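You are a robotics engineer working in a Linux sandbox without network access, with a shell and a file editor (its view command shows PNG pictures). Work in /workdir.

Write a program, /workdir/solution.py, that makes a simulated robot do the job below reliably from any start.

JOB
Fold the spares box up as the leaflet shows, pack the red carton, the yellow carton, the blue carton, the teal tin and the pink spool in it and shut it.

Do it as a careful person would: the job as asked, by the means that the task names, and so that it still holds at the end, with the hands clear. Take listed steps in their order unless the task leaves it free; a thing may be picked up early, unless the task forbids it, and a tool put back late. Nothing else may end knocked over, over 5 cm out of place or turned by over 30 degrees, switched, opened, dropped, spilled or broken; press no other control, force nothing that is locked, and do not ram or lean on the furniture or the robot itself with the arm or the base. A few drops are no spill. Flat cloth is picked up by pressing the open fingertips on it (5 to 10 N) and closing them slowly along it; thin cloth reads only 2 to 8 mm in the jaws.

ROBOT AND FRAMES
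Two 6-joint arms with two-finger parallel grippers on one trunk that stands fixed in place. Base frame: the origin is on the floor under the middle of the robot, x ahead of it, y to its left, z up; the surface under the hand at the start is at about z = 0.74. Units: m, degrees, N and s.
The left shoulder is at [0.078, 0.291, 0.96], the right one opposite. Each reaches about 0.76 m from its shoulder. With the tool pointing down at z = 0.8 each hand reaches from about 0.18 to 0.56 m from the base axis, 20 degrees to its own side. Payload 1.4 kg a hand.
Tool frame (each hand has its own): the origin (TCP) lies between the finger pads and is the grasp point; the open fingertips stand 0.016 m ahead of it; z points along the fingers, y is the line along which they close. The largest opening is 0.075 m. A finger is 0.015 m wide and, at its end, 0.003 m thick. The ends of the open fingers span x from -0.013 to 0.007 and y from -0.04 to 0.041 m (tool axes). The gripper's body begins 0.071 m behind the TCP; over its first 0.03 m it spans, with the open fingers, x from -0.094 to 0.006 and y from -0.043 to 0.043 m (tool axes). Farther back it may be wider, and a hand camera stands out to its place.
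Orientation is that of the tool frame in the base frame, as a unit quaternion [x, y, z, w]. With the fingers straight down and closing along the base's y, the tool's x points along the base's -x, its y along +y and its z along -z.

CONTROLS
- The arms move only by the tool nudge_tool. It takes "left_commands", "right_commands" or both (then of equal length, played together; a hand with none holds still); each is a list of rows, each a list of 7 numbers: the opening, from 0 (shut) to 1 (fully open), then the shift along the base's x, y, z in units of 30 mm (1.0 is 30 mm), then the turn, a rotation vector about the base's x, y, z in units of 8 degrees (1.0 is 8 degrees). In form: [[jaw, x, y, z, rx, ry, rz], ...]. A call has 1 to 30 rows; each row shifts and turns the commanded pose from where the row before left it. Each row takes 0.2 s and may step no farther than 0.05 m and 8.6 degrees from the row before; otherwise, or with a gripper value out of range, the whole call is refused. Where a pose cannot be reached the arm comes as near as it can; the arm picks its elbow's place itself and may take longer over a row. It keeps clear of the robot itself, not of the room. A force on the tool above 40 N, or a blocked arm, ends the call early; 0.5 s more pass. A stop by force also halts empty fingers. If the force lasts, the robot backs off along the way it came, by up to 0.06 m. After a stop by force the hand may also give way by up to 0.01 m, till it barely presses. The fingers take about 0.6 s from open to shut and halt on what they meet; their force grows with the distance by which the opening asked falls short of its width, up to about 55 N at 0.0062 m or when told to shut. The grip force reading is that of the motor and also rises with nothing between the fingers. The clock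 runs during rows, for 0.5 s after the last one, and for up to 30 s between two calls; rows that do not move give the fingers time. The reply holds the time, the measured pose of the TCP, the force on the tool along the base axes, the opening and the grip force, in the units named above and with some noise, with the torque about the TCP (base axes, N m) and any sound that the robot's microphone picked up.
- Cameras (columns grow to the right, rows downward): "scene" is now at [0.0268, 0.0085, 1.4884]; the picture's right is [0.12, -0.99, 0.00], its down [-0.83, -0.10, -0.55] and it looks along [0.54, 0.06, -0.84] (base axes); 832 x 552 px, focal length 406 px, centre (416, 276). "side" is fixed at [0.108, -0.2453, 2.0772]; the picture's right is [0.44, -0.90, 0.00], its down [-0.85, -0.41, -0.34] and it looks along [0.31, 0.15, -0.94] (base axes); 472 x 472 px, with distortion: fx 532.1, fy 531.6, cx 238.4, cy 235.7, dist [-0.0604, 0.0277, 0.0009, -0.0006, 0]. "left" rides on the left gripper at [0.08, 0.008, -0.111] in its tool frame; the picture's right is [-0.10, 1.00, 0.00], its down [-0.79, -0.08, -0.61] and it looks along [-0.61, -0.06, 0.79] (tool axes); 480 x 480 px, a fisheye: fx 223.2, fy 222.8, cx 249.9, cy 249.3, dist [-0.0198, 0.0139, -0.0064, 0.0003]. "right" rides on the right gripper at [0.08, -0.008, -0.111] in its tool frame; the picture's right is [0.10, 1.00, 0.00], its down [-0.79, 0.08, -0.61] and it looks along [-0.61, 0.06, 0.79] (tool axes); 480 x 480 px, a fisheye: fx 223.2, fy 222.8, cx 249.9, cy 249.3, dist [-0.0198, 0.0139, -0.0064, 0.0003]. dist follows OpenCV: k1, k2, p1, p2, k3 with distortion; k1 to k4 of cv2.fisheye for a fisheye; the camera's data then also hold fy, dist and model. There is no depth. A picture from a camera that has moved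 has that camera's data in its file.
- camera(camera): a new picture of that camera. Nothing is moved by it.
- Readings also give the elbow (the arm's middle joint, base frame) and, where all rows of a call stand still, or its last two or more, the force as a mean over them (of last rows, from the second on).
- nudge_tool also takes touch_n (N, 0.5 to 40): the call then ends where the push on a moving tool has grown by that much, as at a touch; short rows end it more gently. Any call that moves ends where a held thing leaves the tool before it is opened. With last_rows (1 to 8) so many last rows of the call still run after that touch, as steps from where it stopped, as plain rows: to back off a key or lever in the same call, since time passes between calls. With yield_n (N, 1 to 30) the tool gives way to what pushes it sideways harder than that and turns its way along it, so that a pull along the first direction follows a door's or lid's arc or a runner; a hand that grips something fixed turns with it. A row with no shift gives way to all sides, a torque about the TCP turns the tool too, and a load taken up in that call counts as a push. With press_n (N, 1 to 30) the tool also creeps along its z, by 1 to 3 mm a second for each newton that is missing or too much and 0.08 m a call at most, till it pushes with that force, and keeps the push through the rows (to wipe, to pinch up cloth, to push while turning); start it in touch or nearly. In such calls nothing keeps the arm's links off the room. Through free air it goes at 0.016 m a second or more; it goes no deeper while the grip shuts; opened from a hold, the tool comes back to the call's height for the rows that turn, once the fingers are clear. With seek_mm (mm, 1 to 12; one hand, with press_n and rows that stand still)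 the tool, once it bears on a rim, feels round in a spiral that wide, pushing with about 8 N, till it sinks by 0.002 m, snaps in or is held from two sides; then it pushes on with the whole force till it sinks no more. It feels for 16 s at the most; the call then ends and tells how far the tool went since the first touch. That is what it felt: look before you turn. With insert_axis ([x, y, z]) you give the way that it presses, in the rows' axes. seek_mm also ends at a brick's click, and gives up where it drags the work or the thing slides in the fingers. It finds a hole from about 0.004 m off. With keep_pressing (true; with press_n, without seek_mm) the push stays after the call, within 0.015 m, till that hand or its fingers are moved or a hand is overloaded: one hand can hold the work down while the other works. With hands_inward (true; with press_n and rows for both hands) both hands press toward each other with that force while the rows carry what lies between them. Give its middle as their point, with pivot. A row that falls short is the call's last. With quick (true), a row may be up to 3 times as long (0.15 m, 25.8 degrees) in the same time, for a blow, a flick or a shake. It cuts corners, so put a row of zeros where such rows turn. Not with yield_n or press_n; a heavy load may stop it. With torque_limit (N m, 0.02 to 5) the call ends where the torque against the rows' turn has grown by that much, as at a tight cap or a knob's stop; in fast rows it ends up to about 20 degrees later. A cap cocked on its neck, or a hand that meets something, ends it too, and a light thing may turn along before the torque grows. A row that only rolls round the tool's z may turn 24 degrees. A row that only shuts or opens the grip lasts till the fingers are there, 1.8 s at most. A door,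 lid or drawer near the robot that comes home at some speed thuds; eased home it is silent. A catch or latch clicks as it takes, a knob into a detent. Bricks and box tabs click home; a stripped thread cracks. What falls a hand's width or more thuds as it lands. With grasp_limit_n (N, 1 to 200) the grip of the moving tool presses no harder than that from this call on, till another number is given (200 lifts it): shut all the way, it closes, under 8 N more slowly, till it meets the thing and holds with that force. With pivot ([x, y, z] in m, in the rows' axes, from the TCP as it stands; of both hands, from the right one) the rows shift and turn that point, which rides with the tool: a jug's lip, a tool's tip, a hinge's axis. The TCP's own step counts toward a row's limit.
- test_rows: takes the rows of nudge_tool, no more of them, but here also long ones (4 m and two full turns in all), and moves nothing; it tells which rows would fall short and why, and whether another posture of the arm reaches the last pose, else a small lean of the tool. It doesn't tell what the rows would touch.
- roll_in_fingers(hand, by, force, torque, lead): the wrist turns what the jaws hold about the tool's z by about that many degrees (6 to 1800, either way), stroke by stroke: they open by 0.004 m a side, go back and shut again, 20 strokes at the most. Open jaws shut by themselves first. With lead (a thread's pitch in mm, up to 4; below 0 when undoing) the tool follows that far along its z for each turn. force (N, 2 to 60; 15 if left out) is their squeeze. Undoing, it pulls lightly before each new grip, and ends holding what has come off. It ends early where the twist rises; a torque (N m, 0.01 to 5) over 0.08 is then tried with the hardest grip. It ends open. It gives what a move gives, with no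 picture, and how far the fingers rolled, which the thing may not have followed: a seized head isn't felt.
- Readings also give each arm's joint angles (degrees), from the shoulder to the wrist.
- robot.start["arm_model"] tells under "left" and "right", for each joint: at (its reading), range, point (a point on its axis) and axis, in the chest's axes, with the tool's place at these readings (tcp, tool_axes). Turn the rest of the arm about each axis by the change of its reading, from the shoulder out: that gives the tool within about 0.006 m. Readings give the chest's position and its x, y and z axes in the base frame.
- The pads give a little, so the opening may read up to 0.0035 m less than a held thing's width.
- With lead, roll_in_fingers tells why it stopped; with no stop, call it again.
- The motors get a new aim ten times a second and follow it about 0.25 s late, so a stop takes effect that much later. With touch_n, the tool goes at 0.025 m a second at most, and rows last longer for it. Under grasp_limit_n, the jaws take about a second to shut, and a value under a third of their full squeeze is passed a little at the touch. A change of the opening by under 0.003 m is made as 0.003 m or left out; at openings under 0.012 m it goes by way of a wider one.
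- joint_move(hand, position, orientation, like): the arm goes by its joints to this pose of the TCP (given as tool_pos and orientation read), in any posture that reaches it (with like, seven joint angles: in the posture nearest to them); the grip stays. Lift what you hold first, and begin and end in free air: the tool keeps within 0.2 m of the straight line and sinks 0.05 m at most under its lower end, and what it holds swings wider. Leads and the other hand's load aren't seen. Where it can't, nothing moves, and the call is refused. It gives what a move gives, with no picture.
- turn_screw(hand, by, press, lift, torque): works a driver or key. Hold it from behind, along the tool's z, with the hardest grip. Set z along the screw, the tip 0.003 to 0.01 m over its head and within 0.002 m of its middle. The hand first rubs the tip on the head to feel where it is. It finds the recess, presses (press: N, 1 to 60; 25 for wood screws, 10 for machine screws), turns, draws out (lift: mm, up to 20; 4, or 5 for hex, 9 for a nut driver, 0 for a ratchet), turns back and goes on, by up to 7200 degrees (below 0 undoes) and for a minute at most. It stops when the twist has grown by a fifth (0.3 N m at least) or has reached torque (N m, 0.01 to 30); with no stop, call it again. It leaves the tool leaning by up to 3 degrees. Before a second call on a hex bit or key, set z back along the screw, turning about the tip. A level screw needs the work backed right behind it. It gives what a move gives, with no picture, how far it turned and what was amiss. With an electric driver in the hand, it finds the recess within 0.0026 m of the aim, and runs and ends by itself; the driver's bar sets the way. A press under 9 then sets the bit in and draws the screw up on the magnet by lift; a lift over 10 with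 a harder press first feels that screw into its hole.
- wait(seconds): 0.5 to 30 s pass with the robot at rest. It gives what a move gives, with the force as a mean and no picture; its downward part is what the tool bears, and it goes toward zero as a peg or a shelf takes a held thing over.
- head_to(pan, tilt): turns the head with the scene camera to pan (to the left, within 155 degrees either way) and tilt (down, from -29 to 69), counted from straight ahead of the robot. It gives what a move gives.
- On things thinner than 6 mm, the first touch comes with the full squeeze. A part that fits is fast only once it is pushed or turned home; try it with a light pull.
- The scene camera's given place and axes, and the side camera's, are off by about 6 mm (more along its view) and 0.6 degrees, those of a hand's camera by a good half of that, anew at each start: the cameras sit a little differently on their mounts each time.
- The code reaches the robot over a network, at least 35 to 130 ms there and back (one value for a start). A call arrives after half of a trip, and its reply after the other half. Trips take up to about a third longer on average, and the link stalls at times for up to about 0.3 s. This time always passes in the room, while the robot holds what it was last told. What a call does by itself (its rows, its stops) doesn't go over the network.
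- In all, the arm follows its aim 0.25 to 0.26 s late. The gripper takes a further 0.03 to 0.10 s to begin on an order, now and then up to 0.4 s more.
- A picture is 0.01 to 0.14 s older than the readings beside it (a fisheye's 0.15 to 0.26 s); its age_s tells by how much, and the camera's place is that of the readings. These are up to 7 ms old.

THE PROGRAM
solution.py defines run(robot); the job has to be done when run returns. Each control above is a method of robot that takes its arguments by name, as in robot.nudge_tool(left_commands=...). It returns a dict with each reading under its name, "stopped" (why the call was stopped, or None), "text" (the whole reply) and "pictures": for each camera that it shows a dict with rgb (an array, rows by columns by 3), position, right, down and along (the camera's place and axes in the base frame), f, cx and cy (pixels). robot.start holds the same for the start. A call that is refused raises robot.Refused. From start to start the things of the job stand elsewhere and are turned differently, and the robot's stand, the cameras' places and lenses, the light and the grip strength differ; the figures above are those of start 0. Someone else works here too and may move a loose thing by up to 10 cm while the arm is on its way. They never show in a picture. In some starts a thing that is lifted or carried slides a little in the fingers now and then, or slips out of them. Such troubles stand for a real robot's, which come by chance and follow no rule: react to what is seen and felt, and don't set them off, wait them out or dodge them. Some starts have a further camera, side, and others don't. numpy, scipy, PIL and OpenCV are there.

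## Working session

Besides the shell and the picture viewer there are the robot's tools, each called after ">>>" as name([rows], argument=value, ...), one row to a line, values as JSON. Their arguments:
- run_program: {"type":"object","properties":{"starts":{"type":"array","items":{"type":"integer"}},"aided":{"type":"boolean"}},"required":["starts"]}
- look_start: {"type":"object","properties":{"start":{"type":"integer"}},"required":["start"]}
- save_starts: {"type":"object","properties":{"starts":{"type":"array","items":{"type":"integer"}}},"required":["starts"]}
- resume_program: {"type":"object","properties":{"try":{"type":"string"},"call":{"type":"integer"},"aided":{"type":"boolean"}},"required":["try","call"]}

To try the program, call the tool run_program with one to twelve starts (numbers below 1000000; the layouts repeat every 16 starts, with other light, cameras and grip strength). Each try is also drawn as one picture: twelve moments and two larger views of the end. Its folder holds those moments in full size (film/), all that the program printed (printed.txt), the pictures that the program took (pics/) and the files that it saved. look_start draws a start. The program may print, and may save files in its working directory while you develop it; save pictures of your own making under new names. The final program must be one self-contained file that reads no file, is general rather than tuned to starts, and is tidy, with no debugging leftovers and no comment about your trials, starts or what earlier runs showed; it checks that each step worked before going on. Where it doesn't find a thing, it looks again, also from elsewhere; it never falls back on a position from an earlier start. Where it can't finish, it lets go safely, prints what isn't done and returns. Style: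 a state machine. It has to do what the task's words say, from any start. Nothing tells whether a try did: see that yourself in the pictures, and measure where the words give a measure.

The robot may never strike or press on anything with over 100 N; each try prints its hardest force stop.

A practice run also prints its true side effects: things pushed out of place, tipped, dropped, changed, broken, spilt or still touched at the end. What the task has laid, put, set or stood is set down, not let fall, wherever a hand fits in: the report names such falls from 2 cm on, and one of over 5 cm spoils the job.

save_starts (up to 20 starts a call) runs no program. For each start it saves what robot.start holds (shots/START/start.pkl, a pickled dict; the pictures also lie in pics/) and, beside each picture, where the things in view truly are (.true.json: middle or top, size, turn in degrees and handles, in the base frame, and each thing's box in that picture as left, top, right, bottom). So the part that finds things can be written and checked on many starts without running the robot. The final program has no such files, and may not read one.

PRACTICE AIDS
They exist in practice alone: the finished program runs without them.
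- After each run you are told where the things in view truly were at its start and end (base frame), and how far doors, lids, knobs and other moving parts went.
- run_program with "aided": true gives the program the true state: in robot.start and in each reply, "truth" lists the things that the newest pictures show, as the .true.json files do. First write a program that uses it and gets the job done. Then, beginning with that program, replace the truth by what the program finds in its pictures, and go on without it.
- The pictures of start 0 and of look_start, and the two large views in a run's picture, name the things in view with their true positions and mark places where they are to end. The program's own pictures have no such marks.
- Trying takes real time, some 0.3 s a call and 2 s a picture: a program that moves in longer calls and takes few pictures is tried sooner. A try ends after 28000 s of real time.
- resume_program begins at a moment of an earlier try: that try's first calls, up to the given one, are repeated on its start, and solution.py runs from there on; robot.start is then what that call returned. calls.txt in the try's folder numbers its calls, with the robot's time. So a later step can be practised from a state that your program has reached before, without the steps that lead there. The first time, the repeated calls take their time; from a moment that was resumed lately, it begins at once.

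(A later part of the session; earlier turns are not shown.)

```bash
cd /workdir && cat src/f_rig.py src/g_job.py dev/harness.py exp/lib.py mk.py
```

```text
# ---------------------------------------------------------------- the robot

HANDS = ("left", "right")
DECK_EDGE, DECK_TOP = 168.0, 855.0


class Trouble(Exception):
    """A step went wrong."""


def stance(yaw=0.0, pitch=0.0, roll=0.0):
    """Tool axes: straight down with the camera behind, turned by roll, tips swung ahead by pitch, all turned by yaw."""
    return turn(Z * yaw) @ turn(-Y * pitch) @ turn(Z * roll) @ np.diag([-1.0, 1.0, -1.0])


def hand_points(opening):
    """Corners of the hand in the tool frame."""
    w = opening / 2
    half = [(6, w + 3, 15), (-7, w + 3, 15), (6, w + 7, -13), (-33, w + 7, -13), (6, w + 26, -55), (-60, w + 26, -55),
            (-94, w + 10, -48), (8, max(43, w + 26), -75), (-94, 43, -75), (-92, 20, -102), (98, 24, -116), (82, 24, -98),
            (70, 24, -133), (30, 8, -111), (-15, 30, -130), (-15, 30, -190), (-75, 30, -190)]
    return np.array([(x, s * y, z) for x, y, z in half for s in (-1, 1)], float)


def deck_gap(goal):
    points = apply(goal.tool, hand_points(goal.opening))
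    return np.maximum(points[:, 0] - DECK_EDGE, points[:, 2] - DECK_TOP).min()


class Rig:
    """Moves the hands to true poses and takes pictures."""

    def __init__(self, robot):
        self.robot = robot
        self.arms = {hand: Arm(hand, robot.start) for hand in HANDS}
        self.head = 1000 * np.asarray(robot.start["pictures"]["scene"]["position"])
        self.heard = ""

    def call(self, control, **arguments):
        reply = getattr(self.robot, control)(**arguments)
        if "left_tool_pos" in reply:
            for arm in self.arms.values():
                arm.read(reply)
        return reply

    def picture(self, camera):
        return Picture(self.call("camera", camera=camera)["pictures"][camera])

    def face(self, place):
        """Turns the head toward a place."""
        sight = np.asarray(place) - self.head
        tilt = atan(-sight[2], np.hypot(*sight[:2]))
        self.call("head_to", pan=float(bearing(sight)), tilt=float(min(tilt, 68)))

    def move(self, paths, speed=120.0, rest=0, free=False, **options):
        """Takes each hand through its goals, at a speed in mm/s: in straight lines or, if free, by its joints."""
        paths = {hand: path if isinstance(path, list) else [path] for hand, path in paths.items()}
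        tracks = {hand: [(self.arms[hand].aim, self.arms[hand].goal)] for hand in paths}
        for leg in range(max(map(len, paths.values()))):
            legs, count = {}, 1
            for hand, path in paths.items():
                (aim, start), end = tracks[hand][-1], path[min(leg, len(path) - 1)]
                end_aim = self.arms[hand].posture(end)
                if room(end_aim) < -3:
                    raise Trouble(f"the {hand} hand can't reach its place")
                way = np.linalg.norm(apply(self.arms[hand].chain(end_aim)[0] - self.arms[hand].chain(aim)[0], TIP))
                way = max(way, abs(end.opening - start.opening) / 2, (np.abs(end_aim - aim) * (6, 6, 6, 3.5, 3.5, 3.5)).max(),
                          4.5 * np.linalg.norm(rotvec(end.axes @ start.axes.T)))
                legs[hand], count = (aim, start, end_aim, end), max(count, int(np.ceil(way / (0.2 * speed))))
            for hand, (aim, start, end_aim, end) in legs.items():
                for share in np.arange(1, count + 1) / count:
                    goal = start.toward(end, share)
                    joints = aim + (end_aim - aim) * share
                    tracks[hand].append((joints if free else self.arms[hand].posture(goal), goal))
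        return self.play({hand: track + track[-1:] * rest for hand, track in tracks.items()}, options)

    def rows(self, hand, track):
        arm = self.arms[hand]
        poses = [arm.chain(np.clip(joints, *LIMITS))[0] for joints, _ in track]
        return np.array([[np.clip(goal.opening / OPEN, 0, 1), *(b[:3, 3] - a[:3, 3]) / 30, *rotvec(b @ inverse(a)) / 8]
                         for a, b, (_, goal) in zip(poses, poses[1:], track[1:])])

    def play(self, tracks, options):
        """Sends tracks of joint aims as rows; tells whether they ran to their end."""
        rows = {hand: self.rows(hand, track) for hand, track in tracks.items()}
        steps = np.vstack(list(rows.values()))
        if np.linalg.norm(steps[:, 1:4], axis=1).max() > 1.6 or np.linalg.norm(steps[:, 4:], axis=1).max() > 1.06:
            return self.play({hand: track[:1] + [step for a, b in zip(track, track[1:]) for step in (((a[0] + b[0]) / 2, b[1]), b)]
                              for hand, track in tracks.items()}, options)
        total = len(steps) // len(rows)
        for first in range(0, total, 30):
            reply = self.call("nudge_tool", **{f"{hand}_commands": rows[hand][first:first + 30].tolist() for hand in rows}, **options)
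            self.heard += reply["text"]
            for hand, track in tracks.items():
                arm = self.arms[hand]
                joints, arm.goal = track[min(first + 30, total)]
                arm.aim = np.clip(joints, *LIMITS)
                if reply["stopped"] or f"{hand} hand out of reach" in reply["text"]:
                    arm.aim_here(arm.width if reply["stopped"] and arm.grip < 3 else arm.goal.opening)
            for hand in set(HANDS) - set(tracks) if reply["stopped"] else ():
                idle = self.arms[hand]
                self.play({hand: [(idle.joints, None), (idle.aim, idle.goal)]}, {})
            if "out of reach" in reply["text"]:
                raise Trouble("a hand fell short of its way")
            if reply["stopped"]:
                if "left the tool" in reply["stopped"] and not getattr(self, "carrying", False):
                    row = min(total, first + int(re.search(r"row (\d+)|$", reply["stopped"])[1] or 30))
                    return self.play({hand: [(self.arms[hand].aim, None)] + track[row:] for hand, track in tracks.items()}, options)
                if "touch_n" in options:
                    return False
                raise Trouble(reply["stopped"])
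        return True


# ---------------------------------------------------------------- the job

PARKED = {"left": Goal((290, 450, 930), stance(30, 15), OPEN), "right": Goal((230, -570, 950), stance(-55, 20), OPEN)}


class Job:
    def __init__(self, robot):
        self.rig = Rig(robot)
        self.arms = self.rig.arms
        self.box = None
        self.angles = dict.fromkeys(NAMES[1:], 0.0)
        self.head_error = np.eye(4)

    def survey(self):
        self.rig.move(PARKED, 150, free=True)
        self.rig.face((430, -200, TABLE_Z))
        picture = self.rig.picture("scene")
        box = find_blank(picture)

        def placed(x):
            return box @ about((0, -80, 0), Z * x[0], (x[1], x[2], 0))
        fit = Fit([picture], lambda x: ([inverse(placed(x)) @ picture.pose @ pose(turn(x[3:6]), x[6:])], {}),
                  [1.5, 8, 8, 0.4, 0.4, 0.4, 3, 3, 6])
        self.box, self.head_error = placed(fit.x), pose(turn(fit.x[3:6]), fit.x[6:])

    def viewpoints(self, hand, count):
        """Well spread poses from which a hand's camera sees the flat blank."""
        arm, random, found = self.arms[hand], np.random.default_rng(0), []
        for _ in range(600):
            v = random.uniform(-40, 190) if hand == "left" else random.uniform(-300, 110)
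            place = apply(self.box, (random.uniform(-90, 80), v, random.uniform(55, 110)))
            yaw = bearing(place - arm.base) + random.uniform(-50, 50)
            goal = Goal(place, stance(yaw, random.uniform(0, 42), random.uniform(-75, 75)), OPEN)
            joints = arm.posture(goal)
            lowest = apply(goal.tool, hand_points(OPEN))[:, 2].min()
            if room(joints) > 10 and deck_gap(goal) > 40 and lowest > TABLE_Z + 50:
                found.append((joints, goal))
            if len(found) == 60:
                break
        chosen = found[:1]
        while len(chosen) < min(count, len(found)):
            chosen.append(max(found, key=lambda a: min(np.linalg.norm((a[0] - b[0]) * [2, 1, 1, 1, 2, 0.7]) for b in chosen)))
        return [goal for _, goal in sorted(chosen, key=lambda a: a[0][5])]

    def calibrate(self):
        for hand, arm in self.arms.items():
            views, pictures = [], []
            for goal in self.viewpoints(hand, 12):
                self.rig.move({hand: goal}, 150, rest=2, free=True)
                pictures.append(self.rig.picture(hand))
                camera, tip = inverse(self.box) @ arm.camera, apply(inverse(self.box), arm.at())
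                fit = Fit(pictures[-1:], lambda x: ([about(tip, x[:3], x[3:]) @ camera], {}), [3, 3, 3, 10, 10, 8])
                if fit.share > 0.65 and fit.matched > 40:
                    views.append((arm.joints, self.box @ fit.cameras[0]))
            e = arm.calibrate(views, find_fingers(pictures, arm.nominal_mount))
            log(hand, len(views), e, arm.errors)
            self.rig.move({hand: PARKED[hand]}, 150, free=True)

# ================= development harness
import pickle, base64, zlib, traceback
np.set_printoptions(precision=1,suppress=True,linewidth=200)
LOG=open('log.txt','w')
def log(*a): print(*a,file=LOG,flush=True)
TN={'right side':'near side','left side':'far side','right front ear':'near front ear','left front ear':'far front ear','right back ear':'near back ear','left back ear':'far back ear','front wall':'front','wall top':'top','inner wall':'inner','back wall':'back','lid':'lid','right lid wing':'near wing','left lid wing':'far wing','lid flap':'flap'}
AB={'near side':'Sn','far side':'Sf','near front ear':'FEn','far front ear':'FEf','near back ear':'BEn','far back ear':'BEf','front':'FW','top':'WT','inner':'IW','back':'BW','lid':'L','near wing':'Wn','far wing':'Wf','flap':'Fl'}
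class DEV:
    n=0; tag=None; out=[]; T={}; cur={}; last=None; job=None; trace=[]; calls=[]
def I(v): return '['+' '.join('%d'%round(x) for x in v)+']'
def tang(n): return [t['now'] for k,t in DEV.T.items() if TN.get(k[11:])==n][0]
def truth():
    b=DEV.cur.get('spares box')
    return ' '.join('%s=%.0f'%(AB[TN[n[11:]]],t['now']) for n,t in sorted(DEV.cur.items()) if 'now' in t and abs(t['now'])>0.9)+(' box%s %d%s'%(I(1000*np.array(b['centre'])-[0,0,741.5]),wrap(b['yaw']+180),' tilt%d'%b['tilt'] if b['tilt'] else '') if b else '')
def infer(c):
    b=c.get('spares box') or DEV.T.get('spares box'); p='spares box '
    if not b or b['tilt']>1: return
    B=inverse(pose(turn(Z*(b['yaw']+180)),1000*np.array(b['centre'])))
    obs=[(apply(B,1000*np.array(c[p+n][k]))[1:],L) for n,k,L in (('lid flap','pivot',172),('lid','centre',86),('left lid wing','centre',89),('right lid wing','centre',89)) if p+n in c and ('wing' not in n or abs(c[p+n]['now'])<2)]
    if not obs: return
    def f(x): return np.r_[np.concatenate([o-vec(-91.5-49.5*cos(x[0])-L*cos(x.sum()),49.5*sin(x[0])+L*sin(x.sum())) for o,L in obs]),[10*(v-c[p+n]['now']) for v,n in zip(x,('back wall','lid')) if p+n in c]]
    for v,n in zip(least_squares(f,[50,40]).x,('back wall','lid')): c.setdefault(p+n,dict(now=v,guess=True))
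def state(tag,*hands):
    j=DEV.job
    log(DEV.n,tag,*['%s%s F%s w%.1f g%.0f'%(h[0].upper(),apply(inverse(j.box),j.arms[h].at(j.arms[h].goal.anchor)),I(j.arms[h].force@j.box[:3,:3]),j.arms[h].width,j.arms[h].grip) for h in hands],truth())
_call=Rig.call
def call(self,control,**kw):
    DEV.n+=1
    r=_call(self,control,**kw)
    if 'truth' in r: DEV.cur={t['name']:t for t in r['truth']}; infer(DEV.cur); DEV.T.update(DEV.cur)
    if control=='camera':
        j=DEV.job; c=kw['camera']
        DEV.out.append(dict(r,n=DEV.n,T=dict(DEV.T),last=DEV.last,box=j.box,angles=dict(j.angles),cam=j.arms[c].camera if c in j.arms else None,head=j.head_error,tools={h:(a.tool,a.width) for h,a in j.arms.items()}))
    else:
        DEV.last=r
        ex=[l for l in r['text'].split('\n') if not l.startswith(('time_s','left_','right_','chest','head','left joints','right joints'))]
        if ex: log('   !',DEV.n,[e[:150] for e in ex if not e.startswith('stops so')])
        DEV.calls.append((DEV.n,control,kw,{k:v for k,v in r.items() if k!='pictures'}))
    return r
Rig.call=call
_play=Rig.play
def play(self,tracks,options):
    r=_play(self,tracks,options)
    for h,t in tracks.items(): DEV.trace.append((h,np.array([x[0] for x in t]),self.arms[h].joints,t[-1][1].force))
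    return r
Rig.play=play
def plain(o):
    if isinstance(o,(Goal,Arm)): return ('#obj',type(o).__name__,plain(vars(o)))
    if isinstance(o,dict): return {k:plain(v) for k,v in o.items()}
    return o
def unplain(o):
    if isinstance(o,tuple) and len(o)==3 and isinstance(o[0],str) and o[0]=='#obj':
        x=object.__new__(globals()[o[1]]); vars(x).update(unplain(o[2])); return x
    if isinstance(o,dict): return {k:unplain(v) for k,v in o.items()}
    return o
def checkpoint(tag):
    pickle.dump(dict(n=DEV.n,tag=tag,T=DEV.T,job=plain({k:v for k,v in vars(DEV.job).items() if k!='rig'}),rig={k:v for k,v in vars(DEV.job.rig).items() if k not in('robot','arms','heard')}),open(f'ck_{DEV.n}.pkl','wb'))
    log('CHECKPOINT',DEV.n,tag,'t=%.0f'%(DEV.last or {}).get('time_s',0))
def run(robot):
    if RESUME:
        s=pickle.loads(zlib.decompress(base64.b64decode(RESUME))); j=object.__new__(Job); vars(j).update(unplain(s['job']))
        j.rig=object.__new__(Rig); vars(j.rig).update(s['rig'],robot=robot,arms=j.arms,heard=''); DEV.n=s['n']; DEV.T=s['T']; DEV.tag=s['tag']
    else: j=Job(robot)
    DEV.job=j
    try: main(j)
    except Exception as e: log(' < '.join(f'{f.name}:{f.lineno}' for f in traceback.extract_tb(e.__traceback__)[:0:-1]),repr(e))
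    pickle.dump(DEV.out,open('out.pkl','wb')); pickle.dump(DEV.calls,open('calls.pkl','wb')); pickle.dump(DEV.trace,open('trace.pkl','wb'))

def go(tag,h,g,speed=40,rest=0,**o):
    j=DEV.job
    r=j.rig.move({h:[x.moved(j.box) for x in (g if isinstance(g,list) else [g])]},speed,rest,**o)
    if tag: state(tag,h)
    return r
def here(h): return DEV.job.arms[h].goal.moved(inverse(DEV.job.box))
def rise(h,z,**ch):
    g=here(h).but(force=(0,0,0),**ch); go('',h,[g,g.but((0,0,z-g.place[2]))],80)
def look(h,loose={},shift=4,head=True):
    j=DEV.job
    p=j.rig.picture(h); cam=j.arms[h].camera; tip=j.arms[h].at(); names=list(loose)
    def placed(x): return j.box@about((0,0,0),Z*x[0],(x[1],x[2],0))
    def model(x): return [inverse(placed(x))@about(tip,(x[3],x[4],0),Z*x[5])@cam],{**j.angles,**{n:j.angles[n]+d for n,d in zip(names,x[6:])}}
    f=Fit([p],model,[shift/3,shift,shift,.4,.4,1]+list(loose.values()))
    j.box=placed(f.x); j.angles=f.angles
    if head: j.rig.picture('scene')
    log('  look',len(DEV.out)-1-head,f.matched,'%.2f'%f.share,f.x[:6],' '.join('%s %.0f(%.0f)'%(AB[n],f.angles[n],tang(n)) for n in names))
def stages(*fs):
    names=[f.__name__ for f in fs]; k=names.index(DEV.tag)+1 if DEV.tag else 0
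    for f in fs[k:]: f(DEV.job); checkpoint(f.__name__)
def cal(j):
    j.survey(); j.calibrate(); j.rig.face(apply(j.box,(0,-40,0))); j.rig.picture('scene')
def drag(h,at,R,shift,N=8):
    j=DEV.job; g=Goal(at,R,70)
    go('',h,g.but((0,0,70)),150,free=True); go('',h,g.but((0,0,-2)),60); g=g.but(force=(0,0,-N)); go('',h,g)
    go('drag',h,g.but(shift,force=g.force+0.45*N*unit(shift)),60,rest=2); rise(h,70)
    j.box=j.box@pose(position=shift); look(h,shift=12)
def ratchet(h,name,L,along,sign,target,tilt=45,N=24):
    """one stage"""
    j=DEV.job; P=PANELS[name]; A=j.arms[h]; rest=j.angles[name]; out=P.outward
    c=P.hinge+np.abs(P.axis)*along+Z*1.5
    R0=np.array([np.cross(-sign*out,-Z),-sign*out,-Z]).T
    first=rest<3
    a=14 if first else min(69-L*cos(rest),L+7)
    def G(phi,w,o=None,N=N,side=0): return Goal(c-out*(a+2.7),turn(P.axis*phi)@R0,w if o is None else o,(0,sign*(w/2+2.7),15.5),-Z*N-out*side)
    w0=min(75,a+L*cos(rest)+8); p0=-3.5 if first else -1
    go('',h,G(0,w0,N=0).but(Z*70),150,free=True,grasp_limit_n=200)
    go('',h,G(p0,w0,N=0).but(Z*7),70,rest=2)
    go('',h,[G(p0,w0,N=0).but(-Z*1.5),G(p0,w0)],30)
    s=L*sin(rest-p0)-a*sin(p0)-2.5
    def width(phi,th): return a*cos(phi)+L*cos(th-phi)+1.5*sin(th-phi)-1.5*sin(phi) if th<90+phi else (a*sin(th)+1.5-1.5*cos(th))/sin(th-phi)
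    def stick(phi): return phi+90-acos((s+a*sin(phi))/L)
    if rest<55:
        go('sq',h,G(p0,width(p0,rest),0,side=4),rest=6,grasp_limit_n=13)
        for phis,S in (((5,),14),((12,),15),((20,),16),((30,),16.1),((tilt,),16.2)):
            go(f'p{phis[-1]} exp{stick(phis[-1]):.0f}',h,[G(p,min(A.width,width(p,stick(p))),0,side=5) for p in phis],grasp_limit_n=S if rest<15 else 12)
        w=A.width; phi=tilt
        go('end',h,G(phi,w,0),rest=2); w=A.width
    else:
        r=L-15; path=[G(p0,width(p0,rest))]
        for th in list(range(int(rest)+10,target-4,10))+[target]:
            phi=min(tilt,atan(r*sin(th),a+r*cos(th)),(th-rest)*1.0); w=width(phi,th); path.append(G(phi,w))
        k=len(path)//2
        go('mid',h,path[:k],grasp_limit_n=200); go('mid',h,path[k:-2]); go('end',h,path[-2:],rest=3)
    go('',h,G(phi*0.7,75),rest=2,grasp_limit_n=200)
    go('',h,[G(phi*0.5,75,N=0),G(0,75,N=0).but(Z*70)],70,rest=1)
    j.angles[name]=tang(name)+3
    look(h,{name:8})
#!/usr/bin/env python3
# mk.py EXPERIMENT.py [RUNPREFIX CALL]  -> solution.py = src + harness + experiment (defines main(j))
import sys,glob,base64,zlib
s=''.join(open(f).read() for f in sorted(glob.glob('/workdir/src/*.py')))+open('/workdir/dev/harness.py').read()+open('/workdir/exp/lib.py').read()+open('/workdir/exp/lib2.py').read()+open(sys.argv[1]).read()
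r=None
if len(sys.argv)>2: r=base64.b64encode(zlib.compress(open(glob.glob(f'/workdir/runs/{sys.argv[2]}*/ck_{sys.argv[3]}.pkl')[0],'rb').read())).decode()
open('/workdir/solution.py','w').write(s+f'\nRESUME={r!r}\n'); compile(s,'s','exec')
```

```bash
cd /workdir && cat exp/lib2.py exp/e10.py
```

```text
def soft(v): return np.maximum(v,0)
def family(names):
    out=set(names)
    for n,p in PANELS.items():
        if p.parent in out: out.add(n)
    return out
def card_gap(j,balls,moving=()):
    fr=panel_frames(j.angles); skip=family(moving); gap=np.full(balls.shape[:-1],999.)
    for n,P in PANELS.items():
        if n in skip or apply(fr[n],np.c_[P.corners,np.zeros(len(P.corners))])[:,2].max()<12: continue
        q=apply(inverse(j.box@fr[n]),balls)
        gap=np.minimum(gap,np.linalg.norm(q-np.clip(q,(*P.corners.min(0),0),(*P.corners.max(0),3)),axis=-1)-RADII)
    return gap
def body_gap(b):
    out=np.minimum(np.maximum(b[...,0]-169,np.abs(b[...,1])-436),np.hypot(b[...,0]-60,np.abs(b[...,1])-300)-140)
    up=b[...,2]-875
    return (np.hypot(soft(out),soft(up))+np.minimum(np.maximum(out,up),0)-RADII).min(1)
def faults(j,paths,moving=()):
    if 'box' in paths:
        paths=dict(paths); old=j.box; j.box=paths.pop('box'); f=faults(j,paths,moving); fr=panel_frames(j.angles)
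        c=np.vstack([apply(j.box@fr[n],np.c_[P.corners,np.zeros(len(P.corners))]) for n,P in PANELS.items()])
        f['box']=soft(vec(190-c[:,0].min(),c[:,0].max()-600,c[:,1].max()-20))/2; j.box=old; return f
    f={}; B={}
    for h,goals in paths.items():
        A=j.arms[h]; goals=[g.moved(j.box) for g in goals]; q,aim=A.postures(goals)
        f[h[0]+'up']=soft(6-room(A.joints_for(goals[0].but(Z*max(0,TABLE_Z+70-goals[0].place[2])).tool[None])))
        w=[g.opening for g in goals]; b=A.balls(q,w,A.errors); B[h]=b,A.balls(aim,w,0*A.errors)
        f[h[0]+'joint']=soft(9-np.minimum(room(q),room(aim)+4))
        f[h[0]+'nod']=1.5*soft(q[:,3]+A.errors[3]+6-NOD_STOP)
        f[h[0]+'deck']=0.5*soft(np.maximum(12-body_gap(b),15-body_gap(B[h][1])))
        f[h[0]+'table']=0.5*soft(TABLE_Z+18-(b[:,:-10,2]-RADII[:-10]).min(1))
        g=card_gap(j,b,moving); f[h[0]+'card']=0.4*soft(np.maximum(14-g[:,:-10].min(1),6-g[:,-10:].min(1)))
    if len(B)==2:
        for k,(l,r) in enumerate(zip(B['left'],B['right'])): f[f'arms{k}']=0.25*soft(32-(np.linalg.norm(l[:,:,None]-r[:,None],axis=-1)-RADII-RADII[:,None]).min((1,2)))
    return f
def choose(make,nominal,scale,options=((),),moving=(),quiet=False,most=150):
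    j=DEV.job; nominal,scale=vec(*nominal),vec(*scale); best=None
    for opt in options:
        def res(x): return np.concatenate([x,x**3/4,*faults(j,make(*opt,*(nominal+scale*x)),moving).values()])
        r=least_squares(res,np.full(len(scale),.1),diff_step=None,max_nfev=25,ftol=1e-2,xtol=1e-3)
        if best is None or r.cost<best[0]: best=(r.cost,opt,nominal+scale*r.x)
    paths=make(*best[1],*best[2])
    if not quiet: log('  plan',make.__name__,'%.1f'%best[0],best[1],I(best[2]),{k:round(float(v.max()),1) for k,v in faults(j,paths,moving).items() if v.max()>.5})
    assert best[0]<most,'no plan'
    return paths
def upright(yaw,lean=(0,0)):
    """jaws' y axis at bearing 90+yaw, camera at bearing 180+yaw; body leans toward lean (degrees along u,v)"""
    return turn(np.cross(Z,(*lean[:2],0)))@stance(yaw)
def jaw(sign,w): return vec(0,sign*w/2,15.5)
def height(j):
    fr=panel_frames(j.angles)
    return max(apply(fr[n],np.c_[P.corners,np.zeros(len(P.corners))])[:,2].max() for n,P in PANELS.items())
def hover(g,top=None):
    g=g.but(force=(0,0,0)); top=top or max(height(DEV.job),25)+22
    return g.but(Z*max(0,top-apply(g.tool,hand_points(g.opening))[:,2].min()))
def leeway(j,h,q,w):
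    A,O=j.arms[h],j.arms[other(h)]; b=A.balls(q,np.full(len(q),w),A.errors); o=O.balls(O.joints[None],[O.width],O.errors)
    return np.min([(np.linalg.norm(b[:,:,None]-o[:,None],axis=-1)-RADII-RADII[:,None]).min((1,2))-30,body_gap(A.balls(q,np.full(len(q),w),0*A.errors))-15,
        card_gap(j,b).min(1)-14,(b[...,2]-RADII).min(1)-TABLE_Z-38,3*(room(q)-3)],axis=0)
def travel(h,g,speed=150,top=None):
    j=DEV.job; A=j.arms[h]; a=here(h)
    up=hover(a,top)
    while up.place[2]>a.place[2] and room(A.posture(up.moved(j.box)))<3: up=up.but(-Z*5)
    if up.place[2]>a.place[2]+3: go('',h,[a.but(force=(0,0,0)),up],90)
    fly(h,hover(g,top),speed)
def fly(h,g,speed=150):
    j=DEV.job; A=j.arms[h]; g=g.moved(j.box); q0,q1=A.aim,A.posture(g); w=max(g.opening,A.width)
    need=min(0,leeway(j,h,np.array([q0,q1]),w).min()-3); rnd=np.random.default_rng(0); best=(-1e9,None,0)
    for k in range(150):
        via=(q0+q1)/2+rnd.normal(0,1,6)*min(k,25)
        gap=leeway(j,h,np.vstack([np.linspace(q0,via,12),np.linspace(via,q1,12)]),w).min()
        if gap>best[0]: best=(gap,via,k)
        if gap>=need: break
    if k or need<-8: log('  route',h,best[2],'%.0f %.0f'%(best[0],need))
    T=A.true_tool(best[1],A.errors)
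    j.rig.move({h:[Goal(apply(T,TIP),T[:3,:3],g.opening),g]},speed,free=True)
def seen(h,names=()):
    j=DEV.job; A=j.arms[h]; p=j.rig.picture(h); cam=inverse(j.box)@A.camera; tip=apply(inverse(j.box),A.at())
    ang={**j.angles,**{n:tang(n) for n in names}}
    f=Fit([p],lambda x:([about(tip,x[:3],x[3:])@cam],ang),[2,2,2,6,6,5])
    T=f.cameras[0]@inverse(A.mount(A.errors)); j.rig.picture('scene')
    log('     seen',f.matched,'%.2f'%f.share,f.x,'tips',*[apply(T,jaw(s,A.width)) for s in (1,-1)],'tilt %.1f'%(90-acos(T[2,1])))
def park(h): travel(h,PARKED[h].moved(inverse(DEV.job.box)))
def settle(h,g,n=2,tol=1.0,axes=(1,1,1),tag=''):
    j=DEV.job; A=j.arms[h]
    for k in range(n):
        e=(g.place-apply(inverse(j.box),A.at(g.anchor)))*axes
        if np.linalg.norm(e)<tol: break
        go(tag,h,here(h).but(e),rest=1)
def hold(h,g):
    travel(h,g); go('',h,[g.but(Z*8,force=(0,0,0))],80); go('hold',h,[g.but(-Z*1.5,force=(0,0,0)),g],30)
def look2(h,loose={},shift=12,quiet=False):
    j=DEV.job; A=j.arms[h]; names=list(loose)
    if not quiet: j.rig.picture('scene')
    p=j.rig.picture(h); A.joints=A.solve(p.pose@inverse(A.nominal_mount)); cam=A.camera; tip=A.at()
    for n in loose: j.angles[n]=tang(n)
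    def placed(x): return j.box@about((0,0,0),Z*x[0],(x[1],x[2],0))
    def drift(x): return about(tip,(x[3],x[4],0),Z*x[5])
    def model(x): return [inverse(placed(x))@drift(x)@cam],{**j.angles,**{n:j.angles[n]+d for n,d in zip(names,x[6:])}}
    f=Fit([p],model,[shift/4,shift,shift,.25,.25,1]+list(loose.values()))
    ang=f.angles
    if names: f=Fit([p],model,[shift/4,shift,shift,.25,.25,1]+[.1]*len(names))
    j.box=placed(f.x)
    if not quiet or f.share<.6: log('  look',len(DEV.out)-1,f.matched,'%.2f'%f.share,I(f.x[:6]),' '.join('%s %.0f(%.0f)'%(AB[n],ang[n],tang(n)) for n in names))
def dragto(h,at,x,y,yaw=None,N=14):
    j=DEV.job; new=pose(j.box[:3,:3] if yaw is None else turn(Z*yaw),(x,y,TABLE_Z)); M=inverse(j.box)@new
    def dragging(yaw,lu,lv):
        g=Goal(at,upright(yaw,lu*vec(cos(yaw),sin(yaw))),70,force=-Z*N); return {h:[g,g.moved(M)]}
    a,b=choose(dragging,(0,0,0),(60,15,15))[h]
    hold(h,a); go('drag',h,b.but(force=b.force+0.4*N*unit(b.place-a.place)),60,rest=2); j.box=new; rise(h,80); look2(h)
def pinch(h,name,L,target=0,along=0,a0=16,N=22,names=None,tilt=23):
    j=DEV.job; P=PANELS[name]; A=j.arms[h]; out=P.outward; c=P.hinge+np.abs(P.axis)*along+Z*1.5; names=names or [name]; rest=max(0,j.angles[name])
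    def G(sign,lean,al,phi,a,w,N=N,side=0,less=0):
        R=upright(wrap(bearing(-sign*out)-90),lean*P.axis)
        return Goal(c+al*P.axis-out*(a+2.7)+Z*6*abs(sin(lean)),turn(P.axis*phi)@R,w-less,jaw(sign,w+5.4),-Z*N-out*side)
    got=[]; span=L*cos(rest)+1.5*sin(rest); a=min(a0 if rest<2 else 44,68-span); w=a+max(span,2); p0=-atan(3,w)-0.7 if rest<12 else 0
    def pinching(*p): got[:]=p; return {h:[G(*p,p0,a,75),G(*p,tilt,a,35)]}
    choose(pinching,(0,0),(12,10),((1,),(-1,)),[name],quiet=True)
    def H(*p,**k): return G(*got,*p,**k)
    w0=min(75,w+12); g=H(p0,a+(w0-w)/2-1,w0,N=0); travel(h,g)
    z=Z*(9+L*sin(rest)); go('',h,g.but(z),70,rest=2); look2(h,{n:4 for n in names},5,True); go('',h,g.but(z),rest=1)
    settle(h,g.but(z)); d=here(h).place-g.place-z; d[2]=0
    go('',h,[g.but(d-Z*1.5),H(p0,a,w,N=0).but(d-Z*1.5),H(p0,a,w)],30)
    if rest<31:
        go('',h,H(p0,a,w,side=2,less=8),rest=6,grasp_limit_n=12)
        for k,phi in enumerate([p for p in (4,10,16,23,31,40) if p<=tilt]):
            w=A.width; go(f'p{phi}'*(k%2),h,H(phi,a,w-1,side=3,less=7),grasp_limit_n=13+k/10)
            if A.grip<2.5: log('   lost at',phi); break
    else:
        s=L*sin(rest)-2; path=[]
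        for th in list(range(int(rest)+10,int(target)-4,10))+[target]:
            ph=np.arange(0,tilt+.1); phi=ph[np.abs(L*sin(np.minimum(th-ph,90))-a*sin(ph)-s).argmin()] if th<110 else tilt
            phi=min(tilt,(th-rest)*tilt/max(40,110-rest),atan((L-8)*sin(th),a+(L-8)*cos(th)))
            w=a*cos(phi)+L*cos(th-phi)+1.5*sin(th-phi)-1.5*sin(phi) if th<90+phi else (a*sin(th)+1.5+1.5*cos(th))/sin(th-phi)
            path.append(H(phi,a,w,side=3,less=1))
        go('mid',h,path[:len(path)//2],grasp_limit_n=200); go('top',h,path[len(path)//2:],rest=2)
    go('',h,H(phi*0.6,a,75),50,rest=1,grasp_limit_n=200)
    go('',h,[H(phi*0.4,a,75,N=0),H(0,a,75,N=0).but(Z*75)],70,rest=1)
    look2(h,{n:8 for n in names})
def fold(h,name,L,want,along=0):
    j=DEV.job
    for k in range(7):
        if j.angles[name]>want-4: break
        pinch(h,name,L,want/0.62+13,along)
def other(h): return HANDS[h=='left']
def level(h,g,tag=''):
    """lowers the hand from above g till it touches; returns how far above g it then reads"""
    j=DEV.job; A=j.arms[h]
    for depth in (3,7,11):
        go('',h,g.but(-Z*depth,force=(0,0,0)),30,rest=1); z=apply(inverse(j.box),A.at(g.anchor))[2]-g.place[2]
        if z+depth>2.8: break
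    log('   level %.1f'%z,depth,I(A.force)); return z
def sweep(h,name,L,target,along0,hold0,T=240,holdscale=(25,25),H=9):
    j=DEV.job; P=PANELS[name]; A=j.arms[h]; e=P.outward; rest=j.angles[name]; w=45; got=[]; r=0.72*L
    def G(sign,along,lam,lean,th,f=1):
        R=turn(-P.axis*lam)@upright(wrap(bearing(sign*e)-90),lean*P.axis); c=P.hinge+np.abs(P.axis)*along
        d=e*cos(th)+Z*sin(th); n=np.cross(P.axis,d); t=e*sin(lam)+Z*cos(lam)
        if th<90-lam:
            edge=c+L*d-1.5*n; z=min(r,L*(sin(th)-sin(rest))+max(1,L*sin(rest)-10))
            place=edge-t*(edge[2]-z)/t[2]
        else: place=c+r*d-1.5*n
        k=np.interp(th,(55,90),(0,1)); F=(1-k)*(-e*H*np.interp(rest,(25,60),(1,.6))+Z*np.interp(th,(rest,rest+10,45),(0,4,1)))+k*np.interp(th,(135,145,165),(T/r,14,26))*n
        return Goal(place,R,w,jaw(sign,w),f*F)
    def sweeping(sign,along,lam,lean,hu,hv,hy,hl):
        got[:]=sign,along,lam,lean
        return {h:[G(*got,t) for t in (rest,90,target)]+[hover(G(*got,90),70),hover(G(*got,rest).but(e*9))],other(h):[Goal(vec(hu,hv,3)+np.abs(P.axis)*(along-along0),upright(hy,-hl*vec(cos(hy),sin(hy))),60,force=-Z*24+4*e)]}
    Hd=choose(sweeping,(along0,12,0,*hold0,-50,15),(25,6,15,*holdscale,40,20),((1,),(-1,)),[name])[other(h)][0]
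    S=G(*got,rest,0).but(e*9); park(h); hold(other(h),Hd); travel(h,S)
    go('',h,S.but(Z*15),60,rest=2); look2(h,{name:4},5,True); go('',h,[S.but(Z*15),S.but(Z*15),S.but(Z*6)],40)
    dz=Z*(level(h,S.but(-Z*S.place[2])) if S.place[2]<5 else 0)
    def K(t,f=1): return G(*got,t,f).but(dz*np.interp(t,(60,120),(1,.5)))
    go('in',h,[S.but(dz),K(rest,0),K(rest)],40,rest=1)
    ths=list(np.arange(rest+8,target-4,9))+[target]
    go('mid',h,[K(t) for t in ths if t<max(60,rest+18)]); go('140',h,[K(t) for t in ths if 140>t>=max(60,rest+18)]+[K(140)]); go('150',h,K(150)); go('158',h,K(158)); go('top',h,K(target),rest=2)
    back=0.62*(target-15.5)-15
    go('',h,[K(t,f) for t,f in zip(np.linspace(target,back,6),(.8,.6,.4,.2,0,0))],60)
    rise(h,75); look2(h,{n:8 for n in family([name])}); park(h); park(other(h))
    assert j.angles[name]>back, 'sweep failed'
SEE=False

def holder(u,v,yaw,lean,N=16): return Goal((u,v,3),upright(yaw,-lean*vec(cos(yaw),sin(yaw))),60,force=-Z*N)
def ear(h,name,target,hold0):
    for k in range(3):
        if DEV.job.angles[name]>83: return
        stroke(h,name,target,hold0)
    assert DEV.job.angles[name]>80
def stroke(h,name,target,hold0):
    j=DEV.job; P=PANELS[name]; A=j.arms[h]; rest=j.angles[name]; su=np.sign(P.corners[0,0]); e=P.outward; got=[]; side=j.angles[P.parent]
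    def G(flip,pitch,th,w=0):
        F=panel_frames({P.parent:np.interp(th,(rest,rest+40),(side,89)),name:th})[name]
        R=turn(Z*pitch)@np.array([np.cross(flip*Z,-su*X),flip*Z,-su*X]).T
        r,depth=(45,17) if R[:,0]@e>0 else (34,24)
        return Goal(vec(su*(149.5-depth),P.hinge[1],1.5)+e*r,R,w).moved(F)
    def earing(flip,end,pitch,*H):
        got[:]=flip,pitch; gs=[G(*got,t,20) for t in np.linspace(rest,end,5)]
        return {h:gs+[gs[0].but(Z*36),gs[2].but(Z*36)],other(h):[holder(*H)]}
    for end in (target,70,40):
        try: H=choose(earing,(0,*hold0),(12,25,12,40,20),((1,end),(-1,end)),[P.parent],most=12)[other(h)][0]; break
        except AssertionError: pass
    S=G(*got,rest,36); U=S.but(-S.axes[:,2]*38); hold(other(h),H); travel(h,U,top=U.place[2]-4); go('',h,U,rest=1); look2(h,{name:4},5,True); go('',h,[U,S],70)
    go('grip',h,G(*got,rest),rest=3,grasp_limit_n=40)
    go('top',h,[G(*got,t) for t in np.linspace(rest,end,12)],90,rest=2)
    back=0.62*(end-21)
    go('',h,[G(*got,t) for t in np.linspace(end,back,6)]+[G(*got,back,24)],90,rest=2,grasp_limit_n=200)
    S=G(*got,back,24); go('',h,S.but(-S.axes[:,2]*38),rest=1); look2(h,{name:8}); park(h); park(other(h))
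def lift(h,name,L,target,hold0,T=240,H=9,lam0=20,names=(),hscale=(25,25,40,20)):
    """long lever"""
    j=DEV.job; P=PANELS[name]; A=j.arms[h]; e=P.outward; rest=max(0,j.angles[name]); w=30; got=[]
    def G(sign,along,lam,lean,th,f=1):
        lam=lam-(np.interp(th,(0,20,50,80),(0,12,12,0)) if rest<1 else 0); R=turn(-P.axis*lam)@upright(wrap(bearing(sign*e)-90),lean*P.axis); c=P.hinge+np.abs(P.axis)*along
        d=e*cos(th)+Z*sin(th); n=np.cross(P.axis,d); t=e*sin(lam)+Z*cos(lam)
        s=np.interp(th,(50,80),(min(10,L*sin(rest)),14))
        place=c+L*d-1.5*n-s*(t if th<90-lam else d)
        F=-e*np.interp(th,(15,45,80),(H,3,0))+np.interp(th,(rest,rest+15),(0,T/L))*n
        return Goal(place,R,w,jaw(sign,w),f*F)
    def lifting(sign,along,lam,lean,*Hd):
        got[:]=sign,along,lam,lean
        return {h:[G(*got,t) for t in (rest,50,target)]+[hover(G(*got,rest).but(e*9))],other(h):[holder(*Hd,24).but(force=-Z*24+4*e)]}
    Hd=choose(lifting,(0,lam0,0,*hold0),(12,6,8,*hscale),((1,),(-1,)),[name])[other(h)][0]
    S=G(*got,rest,0).but(e*9); park(h); hold(other(h),Hd); travel(h,S)
    go('',h,S.but(Z*15),60,rest=2); look2(h,{name:4},5,True); go('',h,[S.but(Z*15),S.but(Z*15),S.but(Z*6)],40)
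    dz=Z*(level(h,S.but(-Z*S.place[2])) if S.place[2]<5 else 0)
    def K(t,f=1): return G(*got,t,f).but(dz)
    dn=-Z*5*(rest<1); go('in',h,[S.but(dz,force=dn),K(rest,0).but(force=dn),K(rest).but(force=K(rest).force+dn-2*e)],40,rest=1)
    go('a',h,[K(t) for t in (8,14)],25); go('b',h,[K(t) for t in (22,30,38,46)]); go('top',h,[K(t) for t in np.linspace(54,target,6)],rest=2)
    back=0.62*(target-15.5)-15
    go('',h,[K(t,f) for t,f in zip(np.linspace(target,back,6),(.8,.6,.4,.2,0,0))],60)
    rise(h,110); look2(h,{n:8 for n in [name,*names]}); park(h); park(other(h))
    return j.angles[name]>back
def roll(h,hold0,r=28):
    j=DEV.job; A=j.arms[h]; rest=j.angles['front']; i0=j.angles['inner']; got=[]
    def G(sign,along,lam,lean,fw,psi):
        top=min(90,.6*(psi-i0)); F=panel_frames({'front':fw,'top':top,'inner':psi-top})['inner']; n=F[:3,2]
        R=turn(-X*lam)@upright(90-90*sign,-lean*X)
        p=apply(F,(along,147.5+r,0))
        if fw+psi<90: p=apply(F,(along,194,0))-Z*(46.5-r)
        w=44 if psi<90 else min(44,93-p[1]+np.interp(psi,(90,120),(3,-1)))
        f=n*np.interp(psi-i0,(0,10,25),(0,4,280/r))
        if psi>90: f[1]=-3
        elif psi>i0: f[1]=min(f[1],-3)
        return Goal(p,R,w,jaw(-sign,w+np.interp(psi,(80,100),(5.4,0))),f)
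    def rolling(sign,along,lam,lean,*Hd):
        got[:]=sign,along,lam,lean
        return {h:[G(*got,*a) for a in ((rest,i0),(91,i0+25),(91,90),(91,180))]+[G(*got,rest,i0).but((0,12,45))],other(h):[holder(*Hd,24).but(force=-Z*24+4*Y)]}
    Hd=choose(rolling,(0,0,0,*hold0),(12,4,15,25,25,40,20),((1,),(-1,)),['front'])[other(h)][0]
    S=G(*got,rest,i0).but(Y*12,force=(0,0,0)); park(h); hold(other(h),Hd); travel(h,S); look2(h,{'front':4},5,True)
    go('up',h,[S,G(*got,rest,i0)]+[G(*got,t,i0+10) for t in np.linspace(rest+20,88,4)],50)
    go('p70',h,[G(*got,90,p) for p in (40,55,70)],35); g=G(*got,90,100); go('p100',h,[G(*got,90,85),g],35)
    def D(z,w,N): return Goal((g.place[0],93-w,z),g.axes,w,jaw(-got[0],w),(0,-3,-N))
    go('d14',h,[D(30,37,6),D(14,34,6)],35,rest=1); go('w12',h,[D(12,22,4),D(11,12,3)],25,rest=1)
    go('squeeze',h,D(10,10,2).but(opening=0,force=-2*Z),rest=5); j.rig.picture('scene'); log('    ',truth())
    go('open',h,D(10,10,0).but(opening=30,force=(0,0,0)),rest=2,grasp_limit_n=200)
    rise(h,110); look2(h,{n:8 for n in ('front','top','inner','near side','far side')}); park(h); park(other(h)); j.rig.picture('scene'); j.rig.picture('left'); log(truth())
def p1(j): pass
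def s1(j):
    j.arms['right'].errors=vec(1,.5,.1,3.6,3.3,-.8,0,.1,.1,.4,.8,5.4,.4,-.7,.5,24,5.8,2.5)
    sweep('right','far side',49.5,166,-20,(-50,5))
def s2(j): sweep('right','near side',49.5,166,10,(50,35))
def e1(j): dragto('right',(0,-30,3),395,-225); park('right'); ear('right','far back ear',163,(0,120,-45,15)); ear('right','near back ear',163,(0,120,-45,15))
def e2(j): ear('right','far front ear',163,(-50,170,-45,15)); ear('right','near front ear',163,(50,170,-45,15))
def f0(j): pinch('right','inner',46.5,names=['top','inner'],tilt=40,a0=5); log(truth())
def f1(j):
    j.angles['front']=(j.angles['top']*53+j.angles['inner']*46)/102
    assert lift('left','front',102.5,95,(0,-30,45,20),names=['top','inner'],lam0=18,H=6)
def f2(j): roll('left',(0,-50,45,20))
def tab():
    a={n:tang(n) for n in ('front','top','inner')}; log('    tab',a,apply(panel_frames(a)['inner'],(0,197,1.5)))
def f3(j):
    h='right'; j.arms[h].aim_here(75)
    def G(lam,z,w,F=(0,0,0)): return Goal((0,96-w/2+(w>15)*12,z),turn(-X*lam)@upright(0,-8*X),w,force=F)
    travel(h,G(0,60,60)); look2(h,{'top':5,'inner':5},8); tab()
    go('down',h,[G(0,60,60),G(-3,12,60)],50,rest=1); tab()
    go('sq',h,[G(-7,12,12),G(-7,12,10,(0,0,-8)).but(opening=0)],30,rest=5); tab()
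    go('25',h,G(-7,12,10,(0,0,-25)).but(opening=0),30,rest=2); tab()
    for lim in (20,13,8): go(f'lim{lim}',h,G(-7,8,10,(0,0,-25)).but(opening=0),rest=4,grasp_limit_n=lim); tab()
    go('open',h,G(-3,8,30),rest=2,grasp_limit_n=200); tab(); rise(h,85)
    g=Goal((0,86,53),upright(90,-8*X),0)
    def pressing(yaw,l): return {h:[g.but(axes=upright(yaw,-l*X),force=-25*Z)]}
    g=choose(pressing,(8,),(10,),((90,),(-90,)),['front'])[h][0].but(force=(0,0,0))
    go('',h,g.but(Z*20,opening=30),90,rest=2); look2(h,{},8); go('',h,g.but(Z*12),rest=3); settle(h,g.but(Z*12)); g=here(h).but(-Z*12); go('',h,g)
    for N in (10,20,30): go(f'press{N}',h,g.but(force=-Z*N),rest=2); tab()
    rise(h,110,opening=60); look2(h,{'top':5,'inner':5},5); tab(); park(h)
def lever(h,name,L,along,tilt=38,N=24):
    j=DEV.job; P=PANELS[name]; A=j.arms[h]; out=P.outward; c=P.hinge+np.abs(P.axis)*along+Z*1.5; rest=max(0,j.angles[name]); got=[]
    def G(sign,lean,phi,a,w,N=N,side=0,less=0):
        R=upright(wrap(bearing(-sign*out)-90),lean*P.axis)
        return Goal(c-out*(a+2.7)+Z*6*abs(sin(lean)),turn(P.axis*phi)@R,w-less,jaw(sign,w+5.4),-Z*N-out*side)
    span=max(2,L*cos(rest)+1.5*sin(rest)); over=rest>48
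    a=6 if rest<3 else min(66-span,56); w=a+span; p0=-atan(3,w)-2 if rest<15 else 0
    if rest<3: tilt=26
    r=0.7*L
    def K(th):
        tip=vec(a+r*cos(th)+1.5*sin(th),r*sin(th)-1.5*cos(th)-1.5)
        return G(*got,bearing(tip),a,np.linalg.norm(tip),side=3,less=1)
    if over: tilt=32
    def levering(*p): got[:]=p; return {h:[G(*p,p0,a,75),G(*p,tilt,a,35)]}
    choose(levering,(0,),(12,),((1,),(-1,)),[name],quiet=True)
    def H(*p,**k): return G(*got,*p,**k)
    w0=min(75,w+12); g=H(p0,a,w0,N=0); travel(h,g)
    z=Z*(9+L*sin(rest)); go('',h,g.but(z),70,rest=2); look2(h,{name:4},5,True); go('',h,g.but(z),rest=1)
    settle(h,g.but(z)); d=here(h).place-g.place-z; d[2]=0
    go('',h,[g.but(d-Z*1.5),H(p0,a,w0,N=6).but(d-Z*1.5),H(p0,a,w,N=6).but(d-Z*1.5),H(p0,a,w)],30)
    if not over:
        go('',h,H(p0,a,w,side=0,less=8),rest=6,grasp_limit_n=14)
        for k,phi in enumerate(np.linspace(p0,tilt,9)[1:]):
            w=A.width; go(f'p{phi:.0f}'*(k==3),h,H(phi,a,w-1-rest/12,side=2.5 if rest<6 else 4,less=7),grasp_limit_n=(17 if rest<6 else 13)+k/10)
            if A.width<a*cos(phi) or rest<3 and A.grip<2.5: log('   lost at',phi); break
        w=A.width
    else:
        path=[]
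        for th in np.linspace(rest,115,6)[1:]:
            phi=np.interp(th,(rest,115),(0,30)); path.append(H(phi,a,a*cos(phi)+L*cos(th-phi)+1.5*sin(th-phi)-1.5*sin(phi),side=3,less=1))
        go('115',h,path,grasp_limit_n=200); go('145',h,[K(t) for t in (125,135,145)]); g=K(163); w=g.opening; phi=15
        tip=jaw(-got[0],w); g=g.but(place=apply(g.tool,tip),anchor=tip,axes=H(12,a,w).axes,force=-Z*20); go('top',h,g,rest=2)
        go('',h,[K(140),K(115)],50)
    go('',h,H(phi*0.6,a,75),50,rest=1,grasp_limit_n=200)
    go('',h,[H(phi*0.4,a,75,N=0),H(0,a,75,N=0).but(Z*75)],70,rest=1)
    look2(h,{name:8})
def wing(name,L,along,want):
    for k in range(6):
        if DEV.job.angles[name]>want: break
        lever('right',name,L,along,N=14 if DEV.job.angles[name]>30 else 22)
def d2(j): dragto('right',(0,-170,3),425,-120)
def w1(j): wing('near wing',42,-240,85)
def w1b(j): wing('near wing',42,-240,85)
def w2(j): dragto('right',(0,-150,3),335,-130); wing('far wing',42,-240,85)
def w3(j): wing('flap',39.5,0,48)
def main(j): stages(p1,s1,s2,e1,e2,f0,f1,f2,f3,d2,w1,w1b,w2,w3)
```

```bash
cd /workdir && cat lg lq; tail -22 runs/067_start11/log.txt | cut -c1-220; echo; cat runs/068_start11/log.txt | cut -c1-220
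```

```text
#!/bin/bash
n=$(ls /workdir/runs | tail -1 | cut -c1-3); for d in /workdir/runs/${1:-$n}*; do echo "== $(basename $d)"; cat $d/log.txt; done
#!/bin/bash
/workdir/lg $1 | sed -E 's/ (BE.|S.|FE.|FW|IW|WT)=[0-9]+//g'
  route right 0 -12 -15
525 90 R[  -1.8 -103.9  198.6] F[-2 -2 -1] w0.0 g39 BW=62 FW=90 IW=91 Wf=90 Sf=90 L=34 Fl=74 Wn=89 Sn=90 WT=89 box[397 -102 0] -5
526 105 R[ -0.7 -58.9 175.5] F[0 -2 1] w0.0 g39 BW=73 FW=90 IW=91 Wf=90 Sf=90 L=39 Fl=74 Wn=89 Sn=90 WT=89 box[397 -102 0] -5
528 off L[ -5.5 143.   98.1] F[2 0 1] w0.0 g25 BW=73 FW=89 IW=91 BEf=88 Wf=90 L=39 Fl=74 Wn=89 WT=88 box[397 -102 0] -5
529 120 R[  0.6 -38.7 146.7] F[0 0 1] w40.1 g0 BW=80 FW=89 IW=91 BEf=89 Wf=90 L=45 Fl=74 Wn=89 WT=88 box[397 -102 0] -5
530 130 R[ -0.8 -34.6 120.1] F[0 0 2] w70.2 g1 BW=89 FW=89 IW=91 BEf=90 Wf=90 L=45 BEn=90 Wn=89 WT=88 box[397 -102 0] -5
531 142 R[ -1.3 -37.9  94.4] F[0 0 2] w73.3 g0 BW=90 FW=89 IW=91 BEf=90 Wf=90 L=55 Fl=74 BEn=90 WT=88 box[397 -102 0] -5
532 157 R[ -2.1 -43.3  72.1] F[-2 1 3] w73.3 g0 BW=90 FW=89 IW=91 BEf=90 Wf=90 L=70 Fl=73 BEn=90 WT=88 box[397 -102 0] -5
BW=90 FW=89 IW=91 BEf=90 Wf=90 L=70 Fl=73 BEn=90 WT=88 box[397 -102 0] -5
CHECKPOINT 535 c1 t=1239
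536 cup R[ -3.  -47.7  67.2] F[0 -2 2] w56.4 g0 BW=90 FW=89 IW=91 BEf=90 Wf=90 L=73 Fl=73 BEn=90 WT=88 box[397 -101 0] -5
537 s R[ -3.2 -48.1  70.5] F[1 -1 0] w56.3 g0 BW=90 FW=89 IW=91 BEf=90 Wf=90 L=70 Fl=73 BEn=90 WT=88 box[397 -101 0] -5
538 s R[ -3.5 -48.2  72.2] F[0 -2 0] w56.3 g0 BW=90 FW=89 IW=91 BEf=90 Wf=90 L=68 Fl=73 BEn=90 WT=88 box[397 -101 0] -5
540 t L[ -6.5  76.  101.9] F[-1 1 1] w0.0 g25 BW=90 FW=89 IW=91 BEf=90 Wf=90 L=68 Fl=77 BEn=90 WT=88 box[397 -101 0] -5
541 fold L[-7.4 64.3 95.2] F[0 3 2] w0.0 g26 R[ -4.1 -48.6  71.8] F[0 -3 1] w56.5 g1 BW=88 FW=89 IW=91 BEf=89 Wf=90 L=72 Fl=110 BEn=90 WT=88 box[397 -101 0] -5
542 75 L[-6.6 63.1 79.1] F[0 3 1] w0.0 g26 R[ -4.1 -47.9  70.5] F[-1 -3 2] w56.5 g0 BW=88 FW=89 IW=91 BEf=90 Wf=90 L=72 Fl=115 BEn=90 WT=88 box[397 -101 0] -5
543 82 L[-7.  63.8 60.5] F[0 1 1] w0.0 g26 R[ -3.8 -47.2  66.9] F[-1 -3 3] w56.4 g0 BW=90 FW=89 IW=91 BEf=90 Wf=90 L=74 Fl=116 BEn=90 WT=88 box[397 -101 0] -5
545 off L[ -5.8 101.4  86.8] F[0 0 -1] w0.0 g26 R[ -3.4 -47.4  66.1] F[-1 -1 3] w56.6 g1 BW=90 FW=89 IW=91 BEf=90 L=74 Fl=74 BEn=90 FEn=90 WT=88 box[397 -101 0] -5
547 90 R[ -3.6 -48.3  56.6] F[-1 -2 5] w56.6 g2 BW=90 FW=89 IW=91 BEf=90 Wf=90 L=83 Fl=60 BEn=90 WT=88 box[397 -101 0] -5
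548  BW=68 FW=89 IW=91 BEf=88 Wf=90 L=57 Fl=60 Wn=89 WT=88 box[397 -99 0] -5
BW=68 FW=89 IW=91 BEf=88 Wf=90 L=57 Fl=60 Wn=89 WT=88 box[397 -99 0] -5
CHECKPOINT 552 c2 t=1270

536 cup R[ -2.9 -47.5  67.1] F[0 -2 2] w56.4 g1 BW=90 FW=89 IW=91 BEf=90 Wf=90 L=73 Fl=73 BEn=90 WT=88 box[397 -101 0] -5
538 t L[ -7.7  73.3 100.4] F[-2 1 0] w0.0 g26 BW=90 FW=89 IW=91 BEf=90 Wf=90 L=73 Fl=73 BEn=90 WT=88 box[397 -101 0] -5
539 fold L[-8.7 69.4 92.8] F[2 5 2] w0.0 g26 R[ -3.  -49.3  66.1] F[0 -4 1] w56.6 g1 BW=86 FW=89 IW=91 BEf=89 Wf=90 L=80 Fl=73 BEn=89 WT=88 box[397 -101 0] -5
540 75 L[-8.5 70.1 86.8] F[-1 8 9] w0.0 g26 R[ -2.8 -49.5  63.3] F[-1 -4 2] w56.4 g0 BW=86 FW=89 IW=91 BEf=89 Wf=90 L=82 Fl=73 BEn=89 WT=88 box[397 -101 0] -5
541 82 L[-8.2 70.8 85.8] F[-3 9 9] w0.0 g25 R[ -2.6 -49.3  62.3] F[-2 -6 9] w56.5 g1 BW=86 FW=89 IW=91 BEf=89 Wf=90 L=82 Fl=73 BEn=89 WT=88 box[397 -101 0] -5
543 off L[ -6.5 102.   88.1] F[3 -2 -2] w0.0 g26 R[ -2.9 -48.1  59.2] F[0 -2 3] w56.5 g1 BW=90 FW=89 IW=91 BEf=90 Wf=90 L=82 Fl=66 Wn=89 WT=88 box[397 -101 0] -5
545 90 R[ -2.5 -48.8  54.3] F[-1 -3 10] w56.8 g2 BW=90 FW=89 IW=91 BEf=90 Wf=90 L=85 Fl=49 Wn=89 WT=88 box[397 -101 0] -5
547  BW=68 FW=89 IW=91 BEf=88 Wf=90 L=58 Fl=58 Wn=89 WT=88 box[398 -98 0] -5
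BW=68 FW=89 BEf=88 Wf=90 L=58 Fl=58 BEn=88 Wn=89 WT=88 box[398 -98 0] -5
CHECKPOINT 550 c2 t=1269
```

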